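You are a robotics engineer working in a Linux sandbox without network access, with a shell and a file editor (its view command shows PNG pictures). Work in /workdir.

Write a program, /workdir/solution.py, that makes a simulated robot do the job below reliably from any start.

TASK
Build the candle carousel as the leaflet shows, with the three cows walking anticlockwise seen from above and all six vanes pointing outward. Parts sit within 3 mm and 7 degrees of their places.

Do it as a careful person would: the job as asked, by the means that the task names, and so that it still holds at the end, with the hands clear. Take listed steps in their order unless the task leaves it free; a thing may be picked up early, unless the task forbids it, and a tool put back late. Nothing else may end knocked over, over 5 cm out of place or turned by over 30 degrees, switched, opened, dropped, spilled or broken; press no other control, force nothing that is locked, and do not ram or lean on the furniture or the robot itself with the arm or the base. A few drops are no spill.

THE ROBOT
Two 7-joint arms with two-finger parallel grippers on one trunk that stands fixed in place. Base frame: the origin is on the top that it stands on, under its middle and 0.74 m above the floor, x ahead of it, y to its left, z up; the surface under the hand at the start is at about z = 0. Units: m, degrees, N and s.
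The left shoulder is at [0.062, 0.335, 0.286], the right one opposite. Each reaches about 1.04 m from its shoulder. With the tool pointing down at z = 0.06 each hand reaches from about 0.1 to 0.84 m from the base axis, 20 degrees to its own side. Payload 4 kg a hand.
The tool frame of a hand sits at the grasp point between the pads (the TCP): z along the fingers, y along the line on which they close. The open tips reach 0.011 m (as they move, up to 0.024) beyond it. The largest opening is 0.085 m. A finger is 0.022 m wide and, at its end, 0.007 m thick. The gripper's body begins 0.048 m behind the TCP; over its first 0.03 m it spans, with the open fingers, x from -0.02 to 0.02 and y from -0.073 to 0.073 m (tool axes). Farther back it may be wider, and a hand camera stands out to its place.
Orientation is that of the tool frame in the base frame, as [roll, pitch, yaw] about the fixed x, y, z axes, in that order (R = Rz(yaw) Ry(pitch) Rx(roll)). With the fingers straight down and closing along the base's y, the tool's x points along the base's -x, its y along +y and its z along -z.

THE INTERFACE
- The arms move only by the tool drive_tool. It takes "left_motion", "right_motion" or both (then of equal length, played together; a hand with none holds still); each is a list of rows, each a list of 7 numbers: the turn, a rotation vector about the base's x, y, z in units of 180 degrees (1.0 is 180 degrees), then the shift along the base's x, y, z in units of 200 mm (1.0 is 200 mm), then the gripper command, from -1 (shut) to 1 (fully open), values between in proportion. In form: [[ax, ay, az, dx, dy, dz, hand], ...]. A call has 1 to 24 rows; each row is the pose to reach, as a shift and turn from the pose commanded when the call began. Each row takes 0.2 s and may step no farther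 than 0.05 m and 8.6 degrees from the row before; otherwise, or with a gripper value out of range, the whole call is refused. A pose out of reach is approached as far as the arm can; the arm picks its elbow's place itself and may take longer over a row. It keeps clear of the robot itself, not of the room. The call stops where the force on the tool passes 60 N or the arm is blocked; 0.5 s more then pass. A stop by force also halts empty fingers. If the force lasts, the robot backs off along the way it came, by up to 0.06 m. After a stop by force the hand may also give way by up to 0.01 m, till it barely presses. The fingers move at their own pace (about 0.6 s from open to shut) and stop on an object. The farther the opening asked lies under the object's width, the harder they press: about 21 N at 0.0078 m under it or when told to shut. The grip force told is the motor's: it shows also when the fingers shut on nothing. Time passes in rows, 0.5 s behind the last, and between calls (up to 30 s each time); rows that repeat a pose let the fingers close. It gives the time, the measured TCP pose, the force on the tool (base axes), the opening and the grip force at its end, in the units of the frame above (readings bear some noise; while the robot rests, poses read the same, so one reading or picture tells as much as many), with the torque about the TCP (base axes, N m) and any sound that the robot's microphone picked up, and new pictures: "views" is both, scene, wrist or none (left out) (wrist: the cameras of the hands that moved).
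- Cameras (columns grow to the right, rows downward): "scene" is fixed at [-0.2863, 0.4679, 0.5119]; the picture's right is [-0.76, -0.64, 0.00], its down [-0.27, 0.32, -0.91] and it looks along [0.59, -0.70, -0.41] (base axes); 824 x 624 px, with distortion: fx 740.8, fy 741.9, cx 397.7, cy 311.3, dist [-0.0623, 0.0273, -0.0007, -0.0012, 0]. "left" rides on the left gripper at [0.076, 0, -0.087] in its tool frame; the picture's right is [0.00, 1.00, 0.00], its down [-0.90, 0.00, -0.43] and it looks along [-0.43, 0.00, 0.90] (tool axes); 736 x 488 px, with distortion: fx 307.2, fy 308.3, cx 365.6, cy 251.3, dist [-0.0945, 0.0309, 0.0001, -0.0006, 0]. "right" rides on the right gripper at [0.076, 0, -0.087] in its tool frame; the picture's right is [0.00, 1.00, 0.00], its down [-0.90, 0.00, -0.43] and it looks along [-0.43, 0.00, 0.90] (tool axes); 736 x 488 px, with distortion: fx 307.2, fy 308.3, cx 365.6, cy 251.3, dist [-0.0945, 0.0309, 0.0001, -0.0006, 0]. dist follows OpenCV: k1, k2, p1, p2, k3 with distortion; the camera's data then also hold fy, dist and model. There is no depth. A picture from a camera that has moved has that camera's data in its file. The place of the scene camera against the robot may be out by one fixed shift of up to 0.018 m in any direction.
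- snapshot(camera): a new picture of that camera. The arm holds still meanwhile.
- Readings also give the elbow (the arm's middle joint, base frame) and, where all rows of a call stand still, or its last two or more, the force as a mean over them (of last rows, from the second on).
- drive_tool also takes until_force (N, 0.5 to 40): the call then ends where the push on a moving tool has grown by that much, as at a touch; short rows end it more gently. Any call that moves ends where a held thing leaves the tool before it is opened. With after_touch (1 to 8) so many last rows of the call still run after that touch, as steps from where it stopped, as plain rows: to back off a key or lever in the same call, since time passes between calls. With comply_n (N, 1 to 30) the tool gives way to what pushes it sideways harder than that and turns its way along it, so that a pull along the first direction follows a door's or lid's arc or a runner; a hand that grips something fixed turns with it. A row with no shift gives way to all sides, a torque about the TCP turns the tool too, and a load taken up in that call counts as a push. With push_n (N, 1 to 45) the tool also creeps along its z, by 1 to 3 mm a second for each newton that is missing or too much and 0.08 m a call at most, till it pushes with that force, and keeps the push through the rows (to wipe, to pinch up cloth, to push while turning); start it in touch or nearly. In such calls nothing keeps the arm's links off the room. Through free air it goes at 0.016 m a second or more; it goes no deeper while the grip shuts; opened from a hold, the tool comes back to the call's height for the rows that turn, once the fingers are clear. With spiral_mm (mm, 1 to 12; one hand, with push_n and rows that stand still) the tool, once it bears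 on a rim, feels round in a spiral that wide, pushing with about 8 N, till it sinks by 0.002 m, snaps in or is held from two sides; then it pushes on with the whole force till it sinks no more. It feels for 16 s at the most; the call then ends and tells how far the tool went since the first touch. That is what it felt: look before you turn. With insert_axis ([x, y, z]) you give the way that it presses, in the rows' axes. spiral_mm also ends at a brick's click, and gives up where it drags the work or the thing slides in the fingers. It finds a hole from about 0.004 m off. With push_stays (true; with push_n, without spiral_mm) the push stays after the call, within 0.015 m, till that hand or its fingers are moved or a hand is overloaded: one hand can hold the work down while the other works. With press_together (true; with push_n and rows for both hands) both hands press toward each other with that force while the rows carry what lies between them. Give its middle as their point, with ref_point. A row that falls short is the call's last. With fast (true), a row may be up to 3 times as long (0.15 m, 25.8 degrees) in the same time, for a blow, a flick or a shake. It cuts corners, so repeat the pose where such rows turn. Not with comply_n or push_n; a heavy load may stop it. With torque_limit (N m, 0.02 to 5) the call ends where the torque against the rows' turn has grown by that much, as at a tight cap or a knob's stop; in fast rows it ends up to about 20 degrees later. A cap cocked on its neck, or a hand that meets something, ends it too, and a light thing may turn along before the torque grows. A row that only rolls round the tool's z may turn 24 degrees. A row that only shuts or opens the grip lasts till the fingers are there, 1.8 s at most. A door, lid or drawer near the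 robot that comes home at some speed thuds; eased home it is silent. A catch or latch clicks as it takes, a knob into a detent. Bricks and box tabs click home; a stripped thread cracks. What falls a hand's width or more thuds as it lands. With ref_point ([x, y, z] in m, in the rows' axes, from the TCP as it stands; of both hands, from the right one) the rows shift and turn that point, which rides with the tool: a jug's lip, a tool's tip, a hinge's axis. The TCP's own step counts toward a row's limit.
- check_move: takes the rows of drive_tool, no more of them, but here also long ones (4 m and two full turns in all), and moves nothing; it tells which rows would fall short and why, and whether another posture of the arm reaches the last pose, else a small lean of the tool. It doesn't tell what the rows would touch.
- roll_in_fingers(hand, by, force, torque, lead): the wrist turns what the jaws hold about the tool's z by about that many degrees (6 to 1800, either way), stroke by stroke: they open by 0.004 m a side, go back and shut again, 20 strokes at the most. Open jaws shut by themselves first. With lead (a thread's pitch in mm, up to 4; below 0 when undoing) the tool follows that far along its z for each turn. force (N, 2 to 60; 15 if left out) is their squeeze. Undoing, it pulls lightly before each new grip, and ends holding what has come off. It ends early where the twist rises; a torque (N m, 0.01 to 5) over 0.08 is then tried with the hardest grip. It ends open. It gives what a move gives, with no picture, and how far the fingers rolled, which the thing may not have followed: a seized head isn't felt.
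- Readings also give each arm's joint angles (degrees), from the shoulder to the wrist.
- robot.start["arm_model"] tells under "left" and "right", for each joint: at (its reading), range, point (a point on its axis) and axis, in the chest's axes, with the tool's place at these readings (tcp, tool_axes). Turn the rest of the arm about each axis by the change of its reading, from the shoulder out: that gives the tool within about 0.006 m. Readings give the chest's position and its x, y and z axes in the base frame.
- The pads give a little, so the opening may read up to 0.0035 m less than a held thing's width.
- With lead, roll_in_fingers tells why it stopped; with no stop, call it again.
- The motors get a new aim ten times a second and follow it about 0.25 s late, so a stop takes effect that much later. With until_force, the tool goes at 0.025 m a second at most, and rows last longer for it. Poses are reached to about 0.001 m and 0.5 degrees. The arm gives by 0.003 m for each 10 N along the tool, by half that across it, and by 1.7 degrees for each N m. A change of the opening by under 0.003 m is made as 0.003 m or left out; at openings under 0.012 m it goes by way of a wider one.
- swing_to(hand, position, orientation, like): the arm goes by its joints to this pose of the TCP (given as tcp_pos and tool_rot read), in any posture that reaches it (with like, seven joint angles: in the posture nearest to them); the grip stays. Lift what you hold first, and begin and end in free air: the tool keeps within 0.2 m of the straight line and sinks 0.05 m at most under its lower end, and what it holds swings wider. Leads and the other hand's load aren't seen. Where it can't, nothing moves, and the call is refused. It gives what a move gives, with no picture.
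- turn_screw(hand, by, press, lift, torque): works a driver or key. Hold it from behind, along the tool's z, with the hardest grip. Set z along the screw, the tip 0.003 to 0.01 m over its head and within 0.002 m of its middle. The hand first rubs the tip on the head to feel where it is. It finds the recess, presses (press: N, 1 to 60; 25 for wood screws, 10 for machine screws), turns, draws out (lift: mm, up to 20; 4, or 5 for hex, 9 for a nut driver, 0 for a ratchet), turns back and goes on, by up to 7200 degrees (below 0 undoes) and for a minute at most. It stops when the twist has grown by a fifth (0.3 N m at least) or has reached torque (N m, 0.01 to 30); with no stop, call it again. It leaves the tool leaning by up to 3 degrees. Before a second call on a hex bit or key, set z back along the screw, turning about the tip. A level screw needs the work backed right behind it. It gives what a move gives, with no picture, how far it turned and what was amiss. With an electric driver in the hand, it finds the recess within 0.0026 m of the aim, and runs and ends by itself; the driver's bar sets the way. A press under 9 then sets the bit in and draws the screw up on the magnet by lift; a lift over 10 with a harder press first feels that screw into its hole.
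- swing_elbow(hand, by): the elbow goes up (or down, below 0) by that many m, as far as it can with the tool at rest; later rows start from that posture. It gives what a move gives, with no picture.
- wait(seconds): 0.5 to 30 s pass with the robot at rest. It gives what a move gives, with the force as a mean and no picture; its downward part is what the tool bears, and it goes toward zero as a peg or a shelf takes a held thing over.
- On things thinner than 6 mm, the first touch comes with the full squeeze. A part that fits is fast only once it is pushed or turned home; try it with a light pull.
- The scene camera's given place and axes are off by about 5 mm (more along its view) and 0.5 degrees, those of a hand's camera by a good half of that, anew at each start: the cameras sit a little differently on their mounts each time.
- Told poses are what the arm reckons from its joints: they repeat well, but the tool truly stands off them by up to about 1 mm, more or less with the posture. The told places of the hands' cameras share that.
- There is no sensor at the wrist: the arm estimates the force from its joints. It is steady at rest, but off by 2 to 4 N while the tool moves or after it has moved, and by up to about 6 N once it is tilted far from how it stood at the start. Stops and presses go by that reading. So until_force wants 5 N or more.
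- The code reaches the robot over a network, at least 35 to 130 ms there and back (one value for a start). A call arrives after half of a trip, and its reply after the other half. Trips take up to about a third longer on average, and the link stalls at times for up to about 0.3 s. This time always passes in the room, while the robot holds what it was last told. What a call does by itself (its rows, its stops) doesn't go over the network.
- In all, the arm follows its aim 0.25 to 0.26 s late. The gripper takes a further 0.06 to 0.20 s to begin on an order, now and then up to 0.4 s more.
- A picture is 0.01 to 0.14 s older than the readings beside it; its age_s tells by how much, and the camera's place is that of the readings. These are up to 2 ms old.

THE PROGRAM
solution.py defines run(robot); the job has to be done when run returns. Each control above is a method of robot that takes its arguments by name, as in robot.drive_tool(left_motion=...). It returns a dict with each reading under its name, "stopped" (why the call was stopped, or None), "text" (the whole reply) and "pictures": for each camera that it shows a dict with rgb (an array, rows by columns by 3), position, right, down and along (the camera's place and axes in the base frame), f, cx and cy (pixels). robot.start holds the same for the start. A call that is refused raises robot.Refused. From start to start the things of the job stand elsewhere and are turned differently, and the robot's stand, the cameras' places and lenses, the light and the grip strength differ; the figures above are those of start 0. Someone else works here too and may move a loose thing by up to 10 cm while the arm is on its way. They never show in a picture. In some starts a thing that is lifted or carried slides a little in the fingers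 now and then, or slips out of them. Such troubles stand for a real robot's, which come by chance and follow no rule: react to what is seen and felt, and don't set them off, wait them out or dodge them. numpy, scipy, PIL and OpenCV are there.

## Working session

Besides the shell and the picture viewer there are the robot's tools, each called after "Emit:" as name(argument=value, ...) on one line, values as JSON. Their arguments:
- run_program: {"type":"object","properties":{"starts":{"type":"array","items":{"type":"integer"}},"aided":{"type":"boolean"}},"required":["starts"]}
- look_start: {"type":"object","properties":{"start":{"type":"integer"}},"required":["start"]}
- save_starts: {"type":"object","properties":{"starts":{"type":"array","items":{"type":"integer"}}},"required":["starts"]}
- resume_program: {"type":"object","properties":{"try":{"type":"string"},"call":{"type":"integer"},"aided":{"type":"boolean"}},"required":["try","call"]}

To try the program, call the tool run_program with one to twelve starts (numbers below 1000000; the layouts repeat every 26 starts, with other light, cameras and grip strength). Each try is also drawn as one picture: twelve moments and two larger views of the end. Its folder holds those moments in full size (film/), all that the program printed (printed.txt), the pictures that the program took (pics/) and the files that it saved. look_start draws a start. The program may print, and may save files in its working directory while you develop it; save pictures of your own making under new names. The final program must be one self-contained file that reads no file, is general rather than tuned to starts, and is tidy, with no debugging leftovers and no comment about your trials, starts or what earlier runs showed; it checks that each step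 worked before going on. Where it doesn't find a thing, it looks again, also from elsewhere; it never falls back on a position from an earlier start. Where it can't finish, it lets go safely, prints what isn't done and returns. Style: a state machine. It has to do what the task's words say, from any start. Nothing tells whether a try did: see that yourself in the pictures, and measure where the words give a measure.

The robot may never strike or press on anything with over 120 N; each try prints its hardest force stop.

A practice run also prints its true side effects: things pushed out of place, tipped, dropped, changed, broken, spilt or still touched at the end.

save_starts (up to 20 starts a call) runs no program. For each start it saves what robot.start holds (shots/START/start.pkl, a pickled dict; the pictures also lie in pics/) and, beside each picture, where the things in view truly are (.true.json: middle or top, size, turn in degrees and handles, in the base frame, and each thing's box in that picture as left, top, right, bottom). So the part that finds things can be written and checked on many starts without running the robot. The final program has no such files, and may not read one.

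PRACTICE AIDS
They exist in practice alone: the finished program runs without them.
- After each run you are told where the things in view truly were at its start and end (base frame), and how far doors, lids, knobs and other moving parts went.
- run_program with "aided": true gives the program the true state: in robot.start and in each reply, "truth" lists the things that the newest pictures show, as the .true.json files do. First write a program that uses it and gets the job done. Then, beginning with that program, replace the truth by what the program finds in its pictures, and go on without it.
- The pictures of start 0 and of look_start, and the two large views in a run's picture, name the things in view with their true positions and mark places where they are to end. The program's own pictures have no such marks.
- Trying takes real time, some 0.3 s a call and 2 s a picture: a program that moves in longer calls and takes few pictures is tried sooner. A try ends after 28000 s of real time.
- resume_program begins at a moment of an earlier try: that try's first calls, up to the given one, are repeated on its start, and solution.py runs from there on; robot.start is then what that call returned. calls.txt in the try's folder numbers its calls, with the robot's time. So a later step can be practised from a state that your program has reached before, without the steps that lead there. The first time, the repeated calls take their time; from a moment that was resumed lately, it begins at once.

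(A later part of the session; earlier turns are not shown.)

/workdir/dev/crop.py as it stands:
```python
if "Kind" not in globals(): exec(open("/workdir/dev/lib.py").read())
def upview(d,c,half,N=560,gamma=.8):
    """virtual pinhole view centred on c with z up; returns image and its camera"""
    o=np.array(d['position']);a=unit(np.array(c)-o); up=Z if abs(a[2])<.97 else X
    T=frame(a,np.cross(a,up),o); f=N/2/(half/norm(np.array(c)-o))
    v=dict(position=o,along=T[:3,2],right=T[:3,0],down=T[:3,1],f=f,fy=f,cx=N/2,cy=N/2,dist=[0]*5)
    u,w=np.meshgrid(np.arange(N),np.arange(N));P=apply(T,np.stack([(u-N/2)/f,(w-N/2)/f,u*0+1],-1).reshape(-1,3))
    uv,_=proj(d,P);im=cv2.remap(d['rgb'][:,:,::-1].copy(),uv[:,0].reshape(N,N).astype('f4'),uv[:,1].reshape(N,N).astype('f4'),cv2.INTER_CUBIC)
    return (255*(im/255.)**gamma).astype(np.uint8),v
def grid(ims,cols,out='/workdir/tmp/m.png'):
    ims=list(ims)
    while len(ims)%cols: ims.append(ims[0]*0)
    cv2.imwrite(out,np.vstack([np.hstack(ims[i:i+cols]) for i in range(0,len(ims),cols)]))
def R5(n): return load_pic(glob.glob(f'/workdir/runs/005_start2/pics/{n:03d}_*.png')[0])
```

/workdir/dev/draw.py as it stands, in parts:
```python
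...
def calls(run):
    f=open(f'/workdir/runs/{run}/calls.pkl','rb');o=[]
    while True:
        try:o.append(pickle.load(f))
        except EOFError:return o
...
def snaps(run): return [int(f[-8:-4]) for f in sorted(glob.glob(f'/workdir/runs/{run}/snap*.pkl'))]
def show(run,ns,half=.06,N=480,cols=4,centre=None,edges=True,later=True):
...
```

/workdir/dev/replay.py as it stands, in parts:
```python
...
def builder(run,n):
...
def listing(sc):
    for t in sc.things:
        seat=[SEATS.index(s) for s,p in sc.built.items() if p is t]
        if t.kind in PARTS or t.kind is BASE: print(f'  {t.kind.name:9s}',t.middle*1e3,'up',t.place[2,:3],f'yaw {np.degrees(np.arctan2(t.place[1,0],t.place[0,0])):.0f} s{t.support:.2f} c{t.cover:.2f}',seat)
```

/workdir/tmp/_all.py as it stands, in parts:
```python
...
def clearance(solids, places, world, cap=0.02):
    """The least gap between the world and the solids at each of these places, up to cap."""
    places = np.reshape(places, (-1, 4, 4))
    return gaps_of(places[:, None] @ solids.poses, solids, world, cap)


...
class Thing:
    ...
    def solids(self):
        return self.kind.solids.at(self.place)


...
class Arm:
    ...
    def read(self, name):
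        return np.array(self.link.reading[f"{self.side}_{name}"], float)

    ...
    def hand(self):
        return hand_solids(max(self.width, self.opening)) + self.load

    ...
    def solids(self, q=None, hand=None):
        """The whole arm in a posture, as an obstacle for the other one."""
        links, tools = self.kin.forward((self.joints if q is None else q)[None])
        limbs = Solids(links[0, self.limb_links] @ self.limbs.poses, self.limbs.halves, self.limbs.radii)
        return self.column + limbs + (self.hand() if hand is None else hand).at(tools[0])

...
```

```bash
cd /workdir && for s in 0 1 14 15; do echo == $s; grep -A1 -E "RELEASE" runs/016_start$s/log.txt | grep measure | cut -c1-200; done
```

```text
== 0
[56 56s 70r]   measure 2 platter (0.5 0.1 -0.1 / 0.1 -0.1 0.0) s0.89/c0.93 parent (-0.1 -0.1 0.1 / -0.0 -0.0 -0.0) s0.89 | off (-0.3 0.1 -0.2 / 0.0 0.1 0.2)
[123 185s 225r]   measure 2 cow (1.1 0.8 -0.1 / -0.0 -0.9 -0.7) s0.79/c0.79 parent (0.2 0.3 -0.0 / 0.0 0.1 1.5) s0.91 | off (0.2 -0.1 0.4 / -0.5 -1.1 -1.8)
[195 278s 340r]   measure 2 cow (-0.6 0.8 0.1 / -0.6 -0.5 -0.4) s0.81/c0.62 parent (0.4 -0.1 -0.1 / -0.3 -0.1 -1.2) s0.93 | off (-0.1 0.1 0.4 / -0.9 -0.5 0.2)
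[287 433s 528r]   measure 2 cow (0.7 -0.3 0.8 / -0.2 -0.7 -0.5) s0.78/c0.67 parent (-0.2 -0.0 0.0 / -0.1 0.0 0.0) s0.89 | off (0.1 -0.1 0.6 / 0.2 -0.5 -0.6)
[338 504s 611r]   measure 2 pillar (0.8 -0.4 0.1 / -0.3 -0.4 -1.0) s0.79/c0.69 parent (0.0 -0.2 0.2 / -0.0 -0.1 -0.0) s0.92 | off (-0.2 0.3 -0.1 / 0.1 0.3 -0.5)
[400 578s 694r]   measure 2 pillar (-0.2 -0.2 -0.2 / -0.3 0.0 -0.8) s0.81/c0.55 parent (0.1 0.0 -0.0 / 0.1 0.0 -0.0) s0.86 | off (-0.1 -0.2 0.2 / -0.0 0.1 -0.5)
[447 638s 769r]   measure 2 candle (-0.1 0.3 -2.3 / 0.2 0.2 -0.1) s0.80/c0.55 parent (0.2 0.3 -0.0 / -0.1 -0.1 -0.0) s0.87 | off (-0.4 -0.0 -0.9 / -0.1 0.3 0.0)
[497 697s 846r]   measure 2 candle (1.3 -0.7 -0.8 / -0.2 -0.9 0.3) s0.79/c-0.12 parent (-0.2 -0.5 -0.1 / -0.0 -0.1 0.1) s0.88 | off (-0.6 -0.3 -1.1 / -0.5 0.7 0.4)
[578 766s 955r]   measure 2 crossbar (0.7 0.3 -0.2 / -1.9 0.0 -0.2) s0.87/c0.53 parent (0.1 -0.1 0.2 / 0.1 -0.0 0.1) s0.89 | off (-0.0 0.2 -0.2 / -0.6 0.1 -0.0)
[644 827s 1037r]   measure 2 hub (-0.6 -0.5 -0.6 / 0.4 0.1 -0.0) s0.96/c0.92 parent (-0.1 -0.1 -0.1 / 0.1 -0.2 -0.7) s0.87 | off (-0.0 0.1 0.3 / -0.0 -0.2 1.2)
[690 900s 1130r]   measure 2 vane (-0.4 -0.6 -0.2 / -0.3 6.4 -0.2) s0.88/c0.79 parent (-0.2 -0.7 0.0 / -2.2 0.9 -0.4) s0.94 | off (0.2 -0.2 0.7 / -0.2 3.3 -0.1)
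[734 970s 1220r]   measure 2 vane (2.1 -0.2 -1.4 / 0.6 1.4 -1.2) s0.57/c0.41 parent (-0.1 -0.2 -0.6 / 2.2 -1.0 -0.9) s0.94 | off (0.6 0.4 -0.1 / 1.9 -1.0 -0.5)
[785 1035s 1304r]   measure 2 vane (0.5 -0.1 0.6 / -0.3 5.4 -0.7) s0.89/c0.58 parent (0.5 0.1 0.2 / -1.8 -1.3 -0.5) s0.89 | off (0.2 0.2 0.6 / -0.1 3.4 -0.3)
[840 1104s 1395r]   measure 2 vane (2.0 -0.6 0.1 / 0.9 0.5 0.5) s0.65/c0.21 parent (-0.2 0.4 -0.9 / 1.7 1.3 -0.0) s0.88 | off (1.4 0.3 0.9 / 3.1 -1.9 0.2)
== 1
[70 90s 95r]   measure 2 platter (0.1 0.3 -0.7 / 0.2 -0.1 -0.0) s0.92/c0.88 parent (0.0 -0.1 -0.4 / 0.0 0.0 0.0) s0.90 | off (-0.2 -0.3 -0.2 / 0.0 -0.0 -0.2)
[116 145s 161r]   measure 2 pillar (-0.5 0.9 0.2 / 0.5 0.3 -0.5) s0.82/c0.64 parent (0.1 -0.0 0.2 / -0.0 0.0 -0.1) s0.92 | off (-0.4 0.2 0.0 / 0.1 0.2 -0.3)
[172 207s 239r]   measure 2 pillar (-0.7 0.2 -0.4 / -0.0 -0.1 -0.8) s0.84/c0.76 parent (-0.1 0.1 -0.3 / 0.0 0.0 0.0) s0.89 | off (-0.0 0.1 0.1 / -0.1 -0.1 -0.5)
[222 273s 316r]   measure 2 candle (0.2 -0.1 -1.9 / 0.2 -0.1 -0.5) s0.84/c0.48 parent (-0.1 -0.2 -0.2 / -0.2 0.0 0.0) s0.89 | off (0.1 0.0 -0.8 / 0.3 -0.1 -0.4)
[267 331s 388r]   measure 2 candle (0.1 0.2 -2.6 / -0.2 -0.5 -1.5) s0.83/c0.51 parent (0.1 0.1 0.0 / 0.0 -0.0 -0.0) s0.92 | off (-0.1 -0.3 -1.0 / -0.4 0.2 -1.4)
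[360 420s 495r]   measure 2 crossbar (-0.1 -0.0 -0.6 / -0.4 0.0 -0.2) s0.89/c0.49 parent (0.0 0.0 -0.3 / -0.0 0.0 -0.0) s0.93 | off (-0.1 -0.1 -0.1 / -0.4 0.0 0.1)
[407 480s 574r]   measure 2 hub (-0.1 0.4 -0.3 / -0.3 -0.0 -0.0) s0.96/c0.91 parent (-0.4 0.1 -0.3 / -0.0 -0.0 0.1) s0.92 | off (0.3 0.3 1.7 / -0.6 0.1 -0.0)
[451 539s 644r]   measure 2 vane (0.6 0.1 0.8 / -0.3 5.9 -0.2) s0.86/c0.85 parent (0.1 0.3 0.7 / 2.2 1.4 0.0) s0.93 | off (0.2 -0.0 0.6 / -0.2 3.3 -0.2)
[498 623s 746r]   measure 2 vane (2.0 0.0 0.0 / 0.8 4.0 -0.0) s0.81/c0.42 parent (0.1 -0.2 -0.2 / -2.1 -1.2 0.2) s0.92 | off (0.4 0.2 0.3 / 0.7 1.9 -0.1)
[566 740s 890r]   measure 2 vane (0.5 0.0 0.4 / -0.5 5.6 0.1) s0.88/c0.91 parent (0.0 0.1 0.2 / -0.1 2.0 0.4) s0.88 | off (0.2 0.2 0.7 / -0.0 3.0 -0.1)
[633 847s 1018r]   measure 2 vane (0.2 -0.1 0.6 / -2.1 3.7 -1.0) s0.89/c0.82 parent (0.0 -0.2 -0.1 / -1.0 -0.2 -1.1) s0.88 | off (0.5 -0.2 0.8 / -1.1 3.1 0.0)
[700 952s 1149r]   measure 2 vane (1.6 -0.6 0.5 / 1.7 4.6 -0.6) s0.86/c0.59 parent (0.2 -0.1 -0.1 / -1.1 -1.6 -0.4) s0.89 | off (0.3 -0.1 0.7 / 0.4 3.1 0.2)
== 14
[78 92s 104r]   measure 2 platter (0.6 -0.2 -0.0 / 0.0 -0.2 -0.1) s0.92/c0.89 parent (0.1 -0.2 -0.2 / 0.1 -0.0 0.0) s0.84 | off (-0.2 0.0 -0.2 / -0.1 0.0 0.0)
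[128 149s 174r]   measure 2 hub (-0.2 -0.1 -0.1 / -0.1 -0.3 -0.0) s0.95/c0.96 parent (0.0 0.2 -0.1 / 0.0 -0.1 -0.1) s0.88 | off (0.2 -0.0 0.5 / -0.2 0.1 -0.2)
[173 219s 265r]   measure 2 vane (1.3 0.3 0.2 / -0.1 5.7 0.7) s0.85/c0.82 parent (0.2 -0.4 0.3 / -2.4 -1.0 0.5) s0.94 | off (0.3 0.1 0.7 / -0.4 3.3 -0.0)
[222 300s 367r]   measure 2 vane (1.4 -0.4 0.6 / -0.2 4.5 0.9) s0.85/c0.67 parent (0.1 -0.1 0.2 / -0.2 2.0 0.9) s0.88 | off (0.2 0.2 0.6 / -0.1 2.9 0.1)
[295 418s 515r]   measure 2 vane (2.2 -3.0 -0.2 / -9.8 5.5 2.0) s0.66/c0.76 parent (-0.1 0.5 -0.1 / 2.5 -0.9 -0.2) s0.91 | off (0.6 -2.4 0.1 / -9.2 2.8 1.8)
[417 662s 743r]   measure 2 vane (1.0 0.8 1.2 / -0.2 5.3 0.3) s0.87/c0.89 parent (-0.1 -0.1 0.3 / -1.6 0.5 -0.4) s0.85 | off (0.3 0.1 0.7 / -0.1 3.1 -0.0)
[495 797s 900r]   measure 2 vane (0.9 0.9 0.4 / 0.2 5.6 0.2) s0.84/c0.76 parent (0.1 0.2 0.3 / -0.3 -2.0 -0.0) s0.82 | off (0.3 -0.0 0.6 / -0.1 3.4 0.1)
[581 943s 1057r]   measure 2 vane (1.9 -0.2 -0.2 / 0.2 6.1 0.0) s0.87/c0.90 parent (0.1 -0.5 0.6 / 0.6 0.7 -0.4) s0.68 | off (0.2 -0.2 -1.1 / 0.1 5.7 0.0)
== 15
[73 114s 119r]   measure 2 platter (-0.3 -0.2 -0.2 / -0.0 0.2 -0.1) s0.92/c0.96 parent (0.4 -0.2 -0.3 / -0.0 -0.1 0.0) s0.89 | off (0.4 -0.2 -0.2 / -0.1 0.1 -0.5)
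[122 176s 194r]   measure 2 hub (0.1 0.5 -0.4 / 0.5 -0.4 -0.1) s0.93/c0.85 parent (-0.3 0.2 -0.1 / -0.0 -0.1 0.0) s0.86 | off (0.4 -0.4 0.3 / 0.2 0.3 -0.0)
[183 288s 337r]   measure 2 vane (0.9 -0.2 0.9 / 0.1 5.7 0.8) s0.85/c0.68 parent (-0.1 -0.0 0.2 / -1.9 1.1 0.7) s0.94 | off (0.2 -0.1 0.9 / 0.1 3.4 0.1)
[225 357s 431r]   measure 2 vane (0.8 0.0 0.8 / -0.5 5.2 -0.1) s0.87/c0.88 parent (0.4 -0.1 0.4 / 0.2 -2.3 0.4) s0.94 | off (0.2 -0.0 0.7 / -0.3 3.1 -0.2)
[267 429s 520r]   measure 2 vane (1.3 0.2 0.4 / -0.1 5.0 0.3) s0.84/c0.76 parent (-0.0 -0.1 -0.2 / 1.6 1.1 0.1) s0.90 | off (0.3 -0.2 0.6 / 0.2 3.1 0.2)
```

```bash
cd /workdir && awk -F'[][ ]' '$2>=955' runs/016_start5/log.txt | grep -v step | cut -c1-260; cat > tmp/t1.py <<'EOF'
exec(open('/workdir/dev/lib.py').read());exec(open('/workdir/dev/draw.py').read())
np.set_printoptions(precision=3)
for n,name,k,r in calls('016_start5'):
    if n>=959: print(n,name,k.get('hand') or [a for a in k if 'motion' in a or a=='camera'],np.array(r.get('left_tcp_pos',[])),np.array(r.get('left_wrist_force',[])),r.get('left_gripper_width'),np.array(r.get('right_tcp_pos',[])),(r.get('stopped') or '')[:80])
EOF
python3 tmp/t1.py
```

```text
[955 1085s 1349r]    fine 2 cow (0.3 -0.5 0.2 / -0.6 0.2 -0.2) s0.67/c0.16 parent (-0.4 0.5 0.0 / -0.4 0.1 0.1) s0.42 | off (0.3 1.4 15.4 / -1.5 0.2 0.1)
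[957 1087s 1352r]   ENTER cow 0 [-1.27  0.27  0.  ] rim (0.6 1.4 15.3 / -1.0 -0.0 -0.1)
[959 1087s 1354r]   measure 2 cow (0.0 0.0 0.0 / 0.0 0.0 0.0) s0.70/c0.11 parent (0.0 0.0 0.0 / 0.0 0.0 0.0) s0.38 | off (0.6 1.4 15.3 / -1.0 -0.0 -0.1)
[959 1087s 1354r] TROUBLE the cow cannot be made out
[959 1087s 1354r] RECOVER 
[960 1090s 1358r] EXAMINE 
[961 1090s 1359r]   measure 1 cow (-2.2 -1.1 1.1 / -3.0 4.7 -1.0) s0.72/c0.17
[961 1090s 1359r] LAY_DOWN 
[966 1099s 1380r]   measure 1 cow (-0.2 0.7 -5.5 / 1.7 0.2 0.4) s0.74/c0.33
[967 1100s 1384r]   STOPPED drive_tool stopped in row 3 (left hand): the force on the tool changed by as much as was asked; the commanded pose now lies on the row's line, as far along as the tool got  
[967 1100s 1384r] TROUBLE the left hand met something
[967 1100s 1384r] RECOVER 
[967 1100s 1384r] EXAMINE 
[968 1100s 1385r]   measure 1 cow (19.0 1.2 -5.8 / 3.6 -36.9 3.2) s0.66/c0.79
[968 1100s 1385r] LAY_DOWN 
[970 1102s 1389r]   measure 1 cow (-3.7 0.3 -2.6 / 0.7 4.8 -1.5) s0.65/c0.77
[971 1104s 1392r]   STOPPED drive_tool stopped in row 5 (left hand): the force on the tool changed by as much as was asked; the commanded pose now lies on the row's line, as far along as the tool got  
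[971 1104s 1392r] TROUBLE the left hand met something
[971 1104s 1392r] GIVE_UP 
[972 1106s 1394r]   STOPPED drive_tool stopped in row 3 (left hand): the force on the tool changed by as much as was asked; the commanded pose now lies on the row's line, as far along as the tool got  
[983 1128s 1410r] END 5
959 snapshot ['camera'] [] [] None [] 
960 drive_tool ['left_motion'] [ 0.276 -0.126  0.105] [-1.3 -1.   0.6] 0.012 [ 0.333 -0.202  0.077] 
961 snapshot ['camera'] [] [] None [] 
962 swing_to right [ 0.276 -0.126  0.104] [-1.6 -0.6  0.4] 0.012 [ 0.405 -0.258  0.334] 
963 swing_to right [ 0.276 -0.126  0.104] [-1.6 -0.6  0.5] 0.012 [ 0.281 -0.293  0.553] 
964 swing_to left [ 0.224 -0.011  0.143] [-1.5 -3.2  2. ] 0.012 [ 0.282 -0.293  0.553] 
965 swing_to left [0.241 0.102 0.077] [ -1.1 -11.6  19. ] 0.012 [ 0.282 -0.293  0.553] 
966 snapshot ['camera'] [] [] None [] 
967 drive_tool ['left_motion'] [0.24  0.102 0.072] [-1.3 -1.7  2.8] 0.012 [ 0.282 -0.293  0.553] stopped in row 3 (left hand): the force on the tool changed by as much as was as
968 snapshot ['camera'] [] [] None [] 
969 swing_to left [0.23  0.102 0.086] [-1.3 -1.8  0.5] 0.012 [ 0.282 -0.293  0.553] 
970 snapshot ['camera'] [] [] None [] 
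971 drive_tool ['left_motion'] [0.228 0.099 0.07 ] [-1.2 -2.8  3.3] 0.012 [ 0.282 -0.293  0.553] stopped in row 5 (left hand): the force on the tool changed by as much as was as
972 drive_tool ['left_motion'] [0.228 0.099 0.069] [-2.1 -3.6  4. ] 0.012 [ 0.282 -0.293  0.553] stopped in row 3 (left hand): the force on the tool changed by as much as was as
973 drive_tool ['left_motion'] [0.228 0.101 0.069] [-2.  -1.1  2. ] 0.026 [ 0.282 -0.293  0.553] 
974 drive_tool ['left_motion'] [0.228 0.101 0.069] [-2.2 -1.1  2.4] 0.036 [ 0.282 -0.293  0.553] 
975 drive_tool ['left_motion'] [0.2   0.083 0.107] [-2.2 -0.2  1.2] 0.036 [ 0.282 -0.293  0.553] 
976 swing_to left [0.2   0.082 0.196] [-2.7 -2.1  1.2] 0.036 [ 0.282 -0.293  0.553] 
977 swing_to left [ 0.362 -0.169  0.313] [-1.3 -0.1 -0.6] 0.036 [ 0.282 -0.293  0.553] 
978 swing_to left [ 0.44  -0.178  0.523] [0.  1.2 0.2] 0.036 [ 0.282 -0.293  0.553] 
979 swing_to left [0.441 0.032 0.534] [0.5 0.1 1. ] 0.036 [ 0.282 -0.293  0.553] 
980 swing_to left [0.273 0.367 0.532] [-0.5 -0.4  0.3] 0.036 [ 0.282 -0.293  0.553] 
981 drive_tool ['right_motion'] [0.274 0.366 0.532] [-0.1 -0.1  0.9] 0.036 [ 0.282 -0.293  0.553] 
982 drive_tool ['right_motion'] [0.274 0.366 0.532] [-0.1 -0.2  0.9] 0.036 [ 0.268 -0.286  0.6  ] 
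983 swing_to right [0.274 0.366 0.532] [-0.1 -0.1  0.9] 0.036 [ 0.281 -0.294  0.553] 
```

```bash
cd /workdir && cat src/h_arm.py
```

```text
# ------------------------------------------------------------------ one arm

class Trouble(Exception):
    """A step did not go as planned."""


SWIVELS = np.arange(-75, 76, 15)
JOINT_COST = np.array([1.0, 1.0, 0.7, 0.7, 0.4, 0.5, 0.25])
LONGEST_SWING = np.radians([50, 45, 60, 55, 90, 80, 130])


class Arm:
    """Postures, routes and moves of one arm, kept clear of the solids it is given."""

    def __init__(self, link, side):
        self.link, self.side = link, side
        start = link.reading
        chest = pose(np.array(start["chest axes"]).T, start["chest position"])
        self.kin = Kinematics(start["arm_model"][side], chest)
        p, axes = self.kin.points, self.kin.axes
        self.column = rod(p[0] * [1, 1, 0], p[1], 0.055) + rod(p[1] - 0.01 * Z, p[1], 0.075)
        self.limbs = join([rod(p[1] + 0.05 * Z, p[3], 0.056),
                           rod(p[3] - 0.028 * axes[3], p[3] + 0.028 * axes[3], 0.056),
                           rod(p[3], p[5], 0.049),
                           rod(p[5] - 0.025 * axes[5], p[5] + 0.025 * axes[5], 0.046),
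                           rod(p[5], p[5] + 0.07 * Z, 0.052)])
        self.limb_links = [1, 2, 3, 4, 5]
        self.aim = self.tool
        self.opening = OPEN
        self.load = Solids()

    def read(self, name):
        return np.array(self.link.reading[f"{self.side}_{name}"], float)

    @property
    def tool(self):
        return pose(Rotation.from_euler("xyz", self.read("tool_rot"), degrees=True).as_matrix(), self.read("tcp_pos"))

    @property
    def joints(self):
        return np.radians(self.read("joint angles"))

    @property
    def width(self):
        return round(float(self.read("gripper_width")), 4)

    def hand(self):
        return hand_solids(max(self.width, self.opening)) + self.load

    def moved(self):
        """Called after each move."""

    def solids(self, q=None, hand=None):
        """The whole arm in a posture, as an obstacle for the other one."""
        links, tools = self.kin.forward((self.joints if q is None else q)[None])
        limbs = Solids(links[0, self.limb_links] @ self.limbs.poses, self.limbs.halves, self.limbs.radii)
        return self.column + limbs + (self.hand() if hand is None else hand).at(tools[0])

    def limb_gaps(self, q, world, cap=0.05):
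        """Clearance of the links from the world, and of the hand from its own shoulder."""
        links, tools = self.kin.forward(q)
        gaps = gaps_of(links[:, self.limb_links] @ self.limbs.poses, self.limbs, world, cap)
        gaps = np.minimum(gaps, clearance(PALM, tools, self.column, cap))
        upper_arm = np.linalg.inv(links[:, 1]) @ tools
        return np.minimum(gaps, clearance(PALM, upper_arm, self.limbs.only([0]), cap))

    def postures(self, target, world, near=None):
        """Postures that reach a pose with the links clear, and their costs, the best first."""
        q = self.kin.guesses(target, SWIVELS)
        q = q[self.kin.room(q) > 0.08]
        if len(q):
            q, reached = self.kin.solve(target, q, 3)
            q = q[reached & (self.kin.room(q) > 0.12)]
        if not len(q):
            return q, np.zeros(0)
        gaps = self.limb_gaps(q, world)
        elbow = self.kin.shoulder[2] + self.kin.upper * np.cos(q[:, 1])
        cost = (0.25 * np.abs(q - (self.joints if near is None else near)) @ JOINT_COST
                + 30 * (0.05 - gaps) + 4 * np.maximum(0.45 - self.kin.room(q), 0)
                + 4 * np.maximum(0.58 - elbow, 0) + 3 * np.maximum(0.35 - np.abs(q[:, 5]), 0)
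                + 3 * np.maximum(0.4 - q[:, 3], 0) + 0.6 * (q[:, 1] < 0))
        order = [i for i in np.argsort(cost) if gaps[i] > 0.015]
        return q[order], cost[order]

    def follow(self, q, targets, world):
        """The posture after straight moves through these poses, or None if a limit or solid is in the way."""
        here, trace = self.kin.tool_at(q), [q]
        for target in targets:
            distance, angle = difference(here, target)
            count = math.ceil(max(distance / 0.04, angle / 12, 1e-3))
            for k in range(1, count + 1):
                q, reached = self.kin.solve(between(here, target, k / count), q[None], 3)
                q = q[0]
                if not reached[0] or self.kin.room(q) < 0.07:
                    return None
                trace.append(q)
            here = target
        return q if self.limb_gaps(np.array(trace), world).min() > 0.012 else None

    def gaps_along(self, q, world, hand):
        """How much room a posture leaves; the links are thicker than they need be, so theirs counts for more."""
        tools = self.kin.forward(q)[1]
        return np.minimum(self.limb_gaps(q, world, 0.02) + 0.01, clearance(hand, tools, world + self.column, 0.03))

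    def route(self, goal, world, seed=0):
        """Postures to pass on a free way to the goal posture, or None."""
        start, hand, random = self.joints, self.hand(), np.random.default_rng(seed)
        ends = np.array([start, goal])
        end_gaps = self.gaps_along(ends, world, hand)

        def free(a, b):
            q = np.linspace(a, b, int(np.abs(b - a).max() / 0.035) + 2)
            away = np.abs(q[:, None] - ends).max(2)
            wanted = np.minimum(0.025, (np.minimum(end_gaps, 0.02) - 0.004 + 0.05 * away).min(1))
            return all((self.gaps_along(q[k::4], world, hand) > wanted[k::4]).all() for k in (2, 0, 1, 3) if k < len(q))

        if free(start, goal):
            return [goal]
        trees = [[(start, None)], [(goal, None)]]
        for tree in trees:
            root = tree[0][0]
            tool = self.kin.tool_at(root)
            for way, step in itertools.product((unit(self.kin.shoulder * [0, 1, 0] - tool[:3, 3] + 0.4 * Z), -tool[:3, 2], Z), (0.05, 0.11, 0.2)):
                q, reached = self.kin.solve(shift(step * way) @ tool, root[None], 6)
                node = min(tree, key=lambda n: np.abs(n[0] - q[0]) @ JOINT_COST)
                if reached[0] and self.kin.room(q[0]) > 0.05 and free(node[0], q[0]):
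                    tree.append((q[0], node))
        pairs = sorted(itertools.product(*trees), key=lambda pair: self.length(self.joined(*pair)))
        meeting = next((pair for pair in pairs[1:] if free(pair[0][0], pair[1][0])), None)
        for attempt in range(0 if meeting else 900):
            grow, other = trees[attempt % 2], trees[1 - attempt % 2]
            wish = start + random.random() * (goal - start) + random.normal(0, min(0.25 + attempt / 500, 0.9), 7)
            wish = np.clip(wish, *(self.kin.limits + [0.1, -0.1]).T)
            node = min(grow, key=lambda n: np.abs(n[0] - wish) @ JOINT_COST)
            step = node[0] + (wish - node[0]) * min(1, 0.6 / np.abs(wish - node[0]).max())
            if free(node[0], step):
                grow.append((step, node))
                near = min(other, key=lambda n: np.abs(n[0] - step) @ JOINT_COST)
                if free(step, near[0]):
                    meeting = (near, grow[-1]) if attempt % 2 else (grow[-1], near)
                    break
        return meeting and self.shortened(self.shortened(self.joined(*meeting)[::-1], free)[::-1], free)[1:]

    @staticmethod
    def joined(first, second):
        """The postures from the root of one tree by way of two nodes to the root of the other."""
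        def branch(node):
            return [node[0]] + (branch(node[1]) if node[1] else [])
        return branch(first)[::-1] + branch(second)

    @staticmethod
    def length(path):
        return norm(np.diff(path, axis=0) * JOINT_COST).sum()

    @staticmethod
    def shortened(path, free):
        """The path with its corners cut."""
        path = [q for a, b in zip(path, path[1:]) for q in np.linspace(a, b, 3, endpoint=False)] + path[-1:]
        kept, i = path[:1], 0
        while i < len(path) - 1:
            i = next(j for j in range(len(path) - 1, i, -1) if j <= i - i % 3 + 3 or free(path[i], path[j]))
            kept.append(path[i])
        return kept

    def swing(self, q):
        """Go straight in joint space, in pieces so short that the arm has no call to seek a way of its own."""
        tools = self.kin.forward(np.linspace(self.joints, q, 9))[1][:, :3, 3]
        short = ((np.abs(q - self.joints) < LONGEST_SWING).all() and norm(tools - np.linspace(tools[0], tools[-1], 9)).max() < 0.1
                 and tools[:, 2].min() > min(tools[0, 2], tools[-1, 2]) - 0.025)
        target = self.kin.tool_at(q)
        if short:
            try:
                self.link.call("swing_to", hand=self.side, position=target[:3, 3].tolist(), like=np.degrees(q).tolist(),
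                               orientation=Rotation.from_matrix(target[:3, :3]).as_euler("xyz", degrees=True).tolist())
            except Trouble:
                if np.abs(q - self.joints).max() < 0.2:
                    raise
                short = False
        if not short:
            self.swing((self.joints + q) / 2)
            return self.swing(q)
        elbows = apply(self.kin.forward(q[None])[0][0, 2], self.kin.points[3]), self.read("elbow")
        astray = self.link.reading["stopped"] or difference(self.tool, target)[0] > 0.01 or math.dist(*elbows) > 0.04
        self.aim = self.tool if astray else target
        self.moved()
        if astray:
            raise Trouble(f"the {self.side} arm did not get where it was sent")

    def travel(self, goal, world):
        path = next(filter(None, (self.route(goal, world, seed) for seed in range(4))), None)
        if path is None:
            raise Trouble(f"the {self.side} arm has no free way")
        for q in path:
            self.swing(q)

    def drive(self, targets, **options):
        """One call that passes these poses, one to a row; tells why it stopped, if it did."""
        grip = 2 * self.opening / OPEN - 1
        rows = [[*(rotation_vector(t @ inverse(self.aim)) / np.pi).tolist(),
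                 *((t[:3, 3] - self.aim[:3, 3]) / 0.2).tolist(), grip] for t in targets]
        stopped = self.link.call("drive_tool", **{self.side + "_motion": rows}, **options)["stopped"]
        self.aim = targets[-1]
        self.moved()
        if stopped or difference(self.tool, self.aim)[0] > 0.004:
            self.aim = self.tool
        return stopped

    def slide(self, target, pace=0.025, **options):
        """Move the tool straight to a pose, so many metres to a row."""
        start = self.aim
        distance, angle = difference(start, target)
        count = math.ceil(max(distance / pace, angle / 6, 1e-3))
        rows = [between(start, target, k / count) for k in range(1, count + 1)]
        for i in range(0, count, 24):
            stopped = self.drive(rows[i:i + 24], **options)
            if stopped:
                return stopped
        return None

    def set_fingers(self, opening):
        self.opening = float(np.clip(opening, 0, OPEN))
        self.drive([self.aim] * 2)


class Link:
    """The robot's interface, with the newest readings kept."""

    def __init__(self, robot):
        self.robot, self.reading = robot, dict(robot.start)

    def call(self, name, **arguments):
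        try:
            reply = getattr(self.robot, name)(**arguments)
        except self.robot.Refused as refusal:
            raise Trouble(f"{name} was refused: {refusal}") from None
        self.reading.update(reply)
        return reply
```

```bash
cd /workdir && cat > tmp/t1.py <<'EOF'
exec(open('/workdir/dev/replay.py').read())
b=builder('016_start5',960);listing(b.scene);h=b.hands[0]
for t in b.scene.things:
    g=clearance(h.hand(),h.tool,t.solids())[0]
    if g<.03: print(t.kind.name,g)
print(h.tool)
show('016_start5',[954,955,961,966],half=.08,N=400)
EOF
export OPENBLAS_NUM_THREADS=1; timeout 560 python3 tmp/t1.py
```

```text
  base      [281.49 -80.34   9.8 ] up [-0. -0.  1.] yaw 90 s0.00 c0.00 []
  platter   [ 283.43 -102.17   92.47] up [ 0.08 -0.24  0.97] yaw 166 s0.00 c0.00 [0]
  pillar    [281.37 -11.69  76.02] up [-0. -0.  1.] yaw 30 s0.00 c0.00 [4]
  pillar    [ 281.33 -149.67   76.64] up [ 0. -0.  1.] yaw -91 s0.00 c0.00 [5]
  hub       [ 94.98 -25.32  13.32] up [ 0. -0.  1.] yaw 54 s0.00 c0.00 []
  candle    [349.88 -81.23  39.05] up [-0.02 -0.01  1.  ] yaw 30 s0.00 c0.00 [7]
  candle    [212.63 -80.4   39.55] up [-0. -0.  1.] yaw 0 s0.00 c0.00 [6]
  vane      [ 121.42 -184.34    8.04] up [-0.22 -0.31  0.93] yaw -73 s0.00 c0.00 []
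  vane      [443.42  15.92  30.26] up [-0.  0.  1.] yaw -0 s0.00 c0.00 []
  vane      [ 420.64 -152.72   31.27] up [-0.01 -0.01  1.  ] yaw 15 s0.00 c0.00 []
  vane      [443.15 -47.05  30.64] up [0.   0.01 1.  ] yaw -0 s0.00 c0.00 []
  vane      [462.02 199.54  10.24] up [ 0.1  -0.96  0.25] yaw -165 s0.00 c0.00 []
  crossbar  [326.61  17.27   9.88] up [-0.04 -0.75  0.66] yaw -15 s0.00 c0.00 []
  cow       [ 296.84 -115.44   83.74] up [0.03 0.25 0.97] yaw 15 s0.00 c0.00 []
  cow       [361.74 218.48  11.02] up [-0.02  0.02  1.  ] yaw 28 s0.00 c0.00 []
  cow       [440.57 279.57  19.46] up [ 0.06 -0.01  1.  ] yaw 58 s0.00 c0.00 []
  vane      [340.18 117.75   7.1 ] up [-0.15 -0.72  0.68] yaw -79 s0.00 c0.00 []
leaflet 0.02
leaflet 0.02
pane rack 0.02
base 0.02
vane rack 0.02
candle tray 0.02
pillar tray 0.02
platter -0.0014822623321466939
pillar 0.02
pillar -0.015621703477073087
hub 0.02
candle 0.02
candle 0.02
lantern frame 0.02
platter stand 0.02
vane 0.02
vane 0.02
vane 0.02
vane 0.02
vane 0.02
crossbar 0.02
cow -0.011500000000000031
cow 0.02
cow 0.02
vane 0.02
[[ 0.83  0.26  0.5   0.28]
 [ 0.09 -0.93  0.35 -0.13]
 [ 0.56 -0.25 -0.79  0.1 ]
 [ 0.    0.    0.    1.  ]]
```

View /workdir/tmp/m.png

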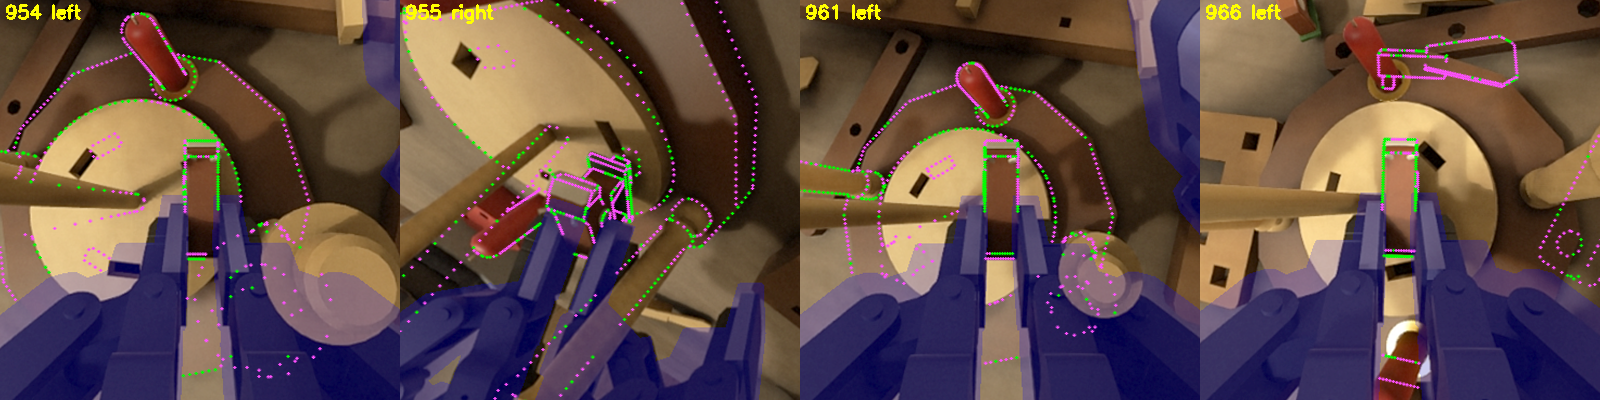

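```bash
cd /workdir && awk -F'[][ ]' '$2>=267' runs/016_start15/log.txt | grep -v step | cut -c1-230; cat > tmp/t1.py <<'EOF'
exec(open('/workdir/dev/replay.py').read())
np.set_printoptions(precision=3)
for n,name,k,r in calls('016_start15'):
    if n>=280: print(n,name,k.get('hand') or [a for a in k if 'motion' in a or a=='camera'],np.array(r.get('left_tcp_pos',[])),np.array(r.get('left_wrist_force',[])),r.get('left_gripper_width'),r.get('left_finger_force'),(r.get('stopped') or '')[:80])
print(snaps('016_start15')[-10:])
show('016_start15',[n for n in snaps('016_start15') if n>=276][:4],half=.07,N=400)
EOF
export OPENBLAS_NUM_THREADS=1; timeout 560 python3 tmp/t1.py
```

```text
[267 429s 520r]   measure 2 vane (1.3 0.2 0.4 / -0.1 5.0 0.3) s0.84/c0.76 parent (-0.0 -0.1 -0.2 / 1.6 1.1 0.1) s0.90 | off (0.3 -0.2 0.6 / 0.2 3.1 0.2)
[267 429s 520r] CHOOSE 
[267 429s 538r] PICK left vane at [ 148.03 -204.96   12.87] up[-0.01 -0.92  0.38] cost 9.79 w77 o85 z[ 0.    0.71 -0.71] x[0.   0.71 0.71] tip[33.45 -1.41  2.69]
[276 461s 557r]   sight vane (-1.4 3.8 -5.1 / -7.9 -3.8 -4.2) s0.89/c0.98 s0.62/c0.88 s0.52/c0.88
[276 461s 557r] CHOOSE 
[276 461s 563r] PICK left vane at [ 145.44 -205.36    9.7 ] up[ 0.08 -0.96  0.25] cost 6.50 w77 o85 z[ 0.    0.97 -0.26] x[ 0.   -0.26 -0.97] tip[33.45  2.9   7.57]
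[280 477s 575r]   sight vane (-0.2 -0.1 0.1 / 0.9 -0.6 -0.0) s0.73/c0.97 s0.54/c0.41 s0.47/c0.27
[284 485s 581r] EXAMINE 
[285 485s 582r]   measure 1 vane (-0.4 -1.6 -0.8 / 0.8 -0.0 -0.0) s0.82/c0.69
[285 485s 585r] PASS_ON cost 5.74 w10 o24 z[ 0.  0. -1.] x[1. 0. 0.] tip[11.    0.    5.75]
[286 490s 590r]   STOPPED swing_to stopped (left hand): the held thing left the tool; the commanded pose is now the measured one [83.89227961405268, 14.121845304341672, -3.847780280112958, 113.07002045923116, 6.581265729773845, 50
[286 490s 590r] TROUBLE the vane slipped in the left hand
[286 490s 590r] RECOVER 
[286 490s 590r] EXAMINE 
[287 490s 591r]   measure 1 vane (0.0 0.0 0.0 / 0.0 0.0 0.0) s0.35/c-0.62
[287 490s 591r] TROUBLE the vane cannot be made out
[287 490s 591r] RECOVER 
[287 490s 591r] EXAMINE 
[288 490s 592r]   measure 1 vane (0.0 0.0 0.0 / 0.0 0.0 0.0) s0.34/c-0.90
[288 490s 592r] TROUBLE the vane cannot be made out
[288 490s 592r] RECOVER 
[288 490s 592r] EXAMINE 
[289 490s 593r]   measure 1 vane (0.0 0.0 0.0 / 0.0 0.0 0.0) s0.37/c-0.81
[289 490s 593r] TROUBLE the vane cannot be made out
[289 490s 593r] RECOVER 
[289 490s 593r] LAY_DOWN 
[290 493s 595r] TROUBLE the vane slipped in the left hand
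[290 493s 595r] GIVE_UP 
[298 507s 604r] END 5
280 snapshot ['camera'] [] [] None None 
281 drive_tool ['left_motion'] [ 0.142 -0.2    0.072] [0.6 1.5 1. ] 0.0851 0.0 
282 drive_tool ['left_motion'] [ 0.146 -0.202  0.022] [1.9 0.2 1.9] 0.0851 0.2 
283 drive_tool ['left_motion'] [ 0.146 -0.202  0.022] [1.9 0.4 2.3] 0.0769 30.7 
284 drive_tool ['left_motion'] [ 0.146 -0.202  0.101] [0.7 0.6 0.7] 0.0769 30.4 
285 snapshot ['camera'] [] [] None None 
286 swing_to left [ 0.111 -0.093  0.175] [0.1 1.  0.5] 0.0191 2.3 stopped (left hand): the held thing left the tool; the commanded pose is now the
287 snapshot ['camera'] [] [] None None 
288 snapshot ['camera'] [] [] None None 
289 snapshot ['camera'] [] [] None None 
290 swing_to left [ 0.121 -0.136  0.057] [-0.4  0.8  1. ] 0.0 20.9 
291 drive_tool ['left_motion'] [ 0.121 -0.136  0.057] [-0.4  0.8  1.1] 0.0099 0.1 
292 drive_tool ['left_motion'] [ 0.118 -0.134  0.107] [ 0.8 -0.3  0.6] 0.0099 0.0 
293 swing_to left [ 0.113 -0.132  0.176] [1.6 0.8 0. ] 0.0099 0.0 
294 swing_to left [0.374 0.102 0.382] [0.4 0.2 0.6] 0.0099 0.1 
295 swing_to left [0.274 0.366 0.532] [1.5 1.6 1.2] 0.0099 0.1 
296 drive_tool ['right_motion'] [0.274 0.366 0.532] [0.7 1.3 1.7] 0.0099 0.0 
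297 drive_tool ['right_motion'] [0.274 0.366 0.532] [0.7 1.3 1.6] 0.0099 0.0 
298 swing_to right [0.274 0.366 0.532] [0.7 1.3 1.7] 0.0099 0.1 
[248, 249, 266, 267, 276, 280, 285, 287, 288, 289]
```

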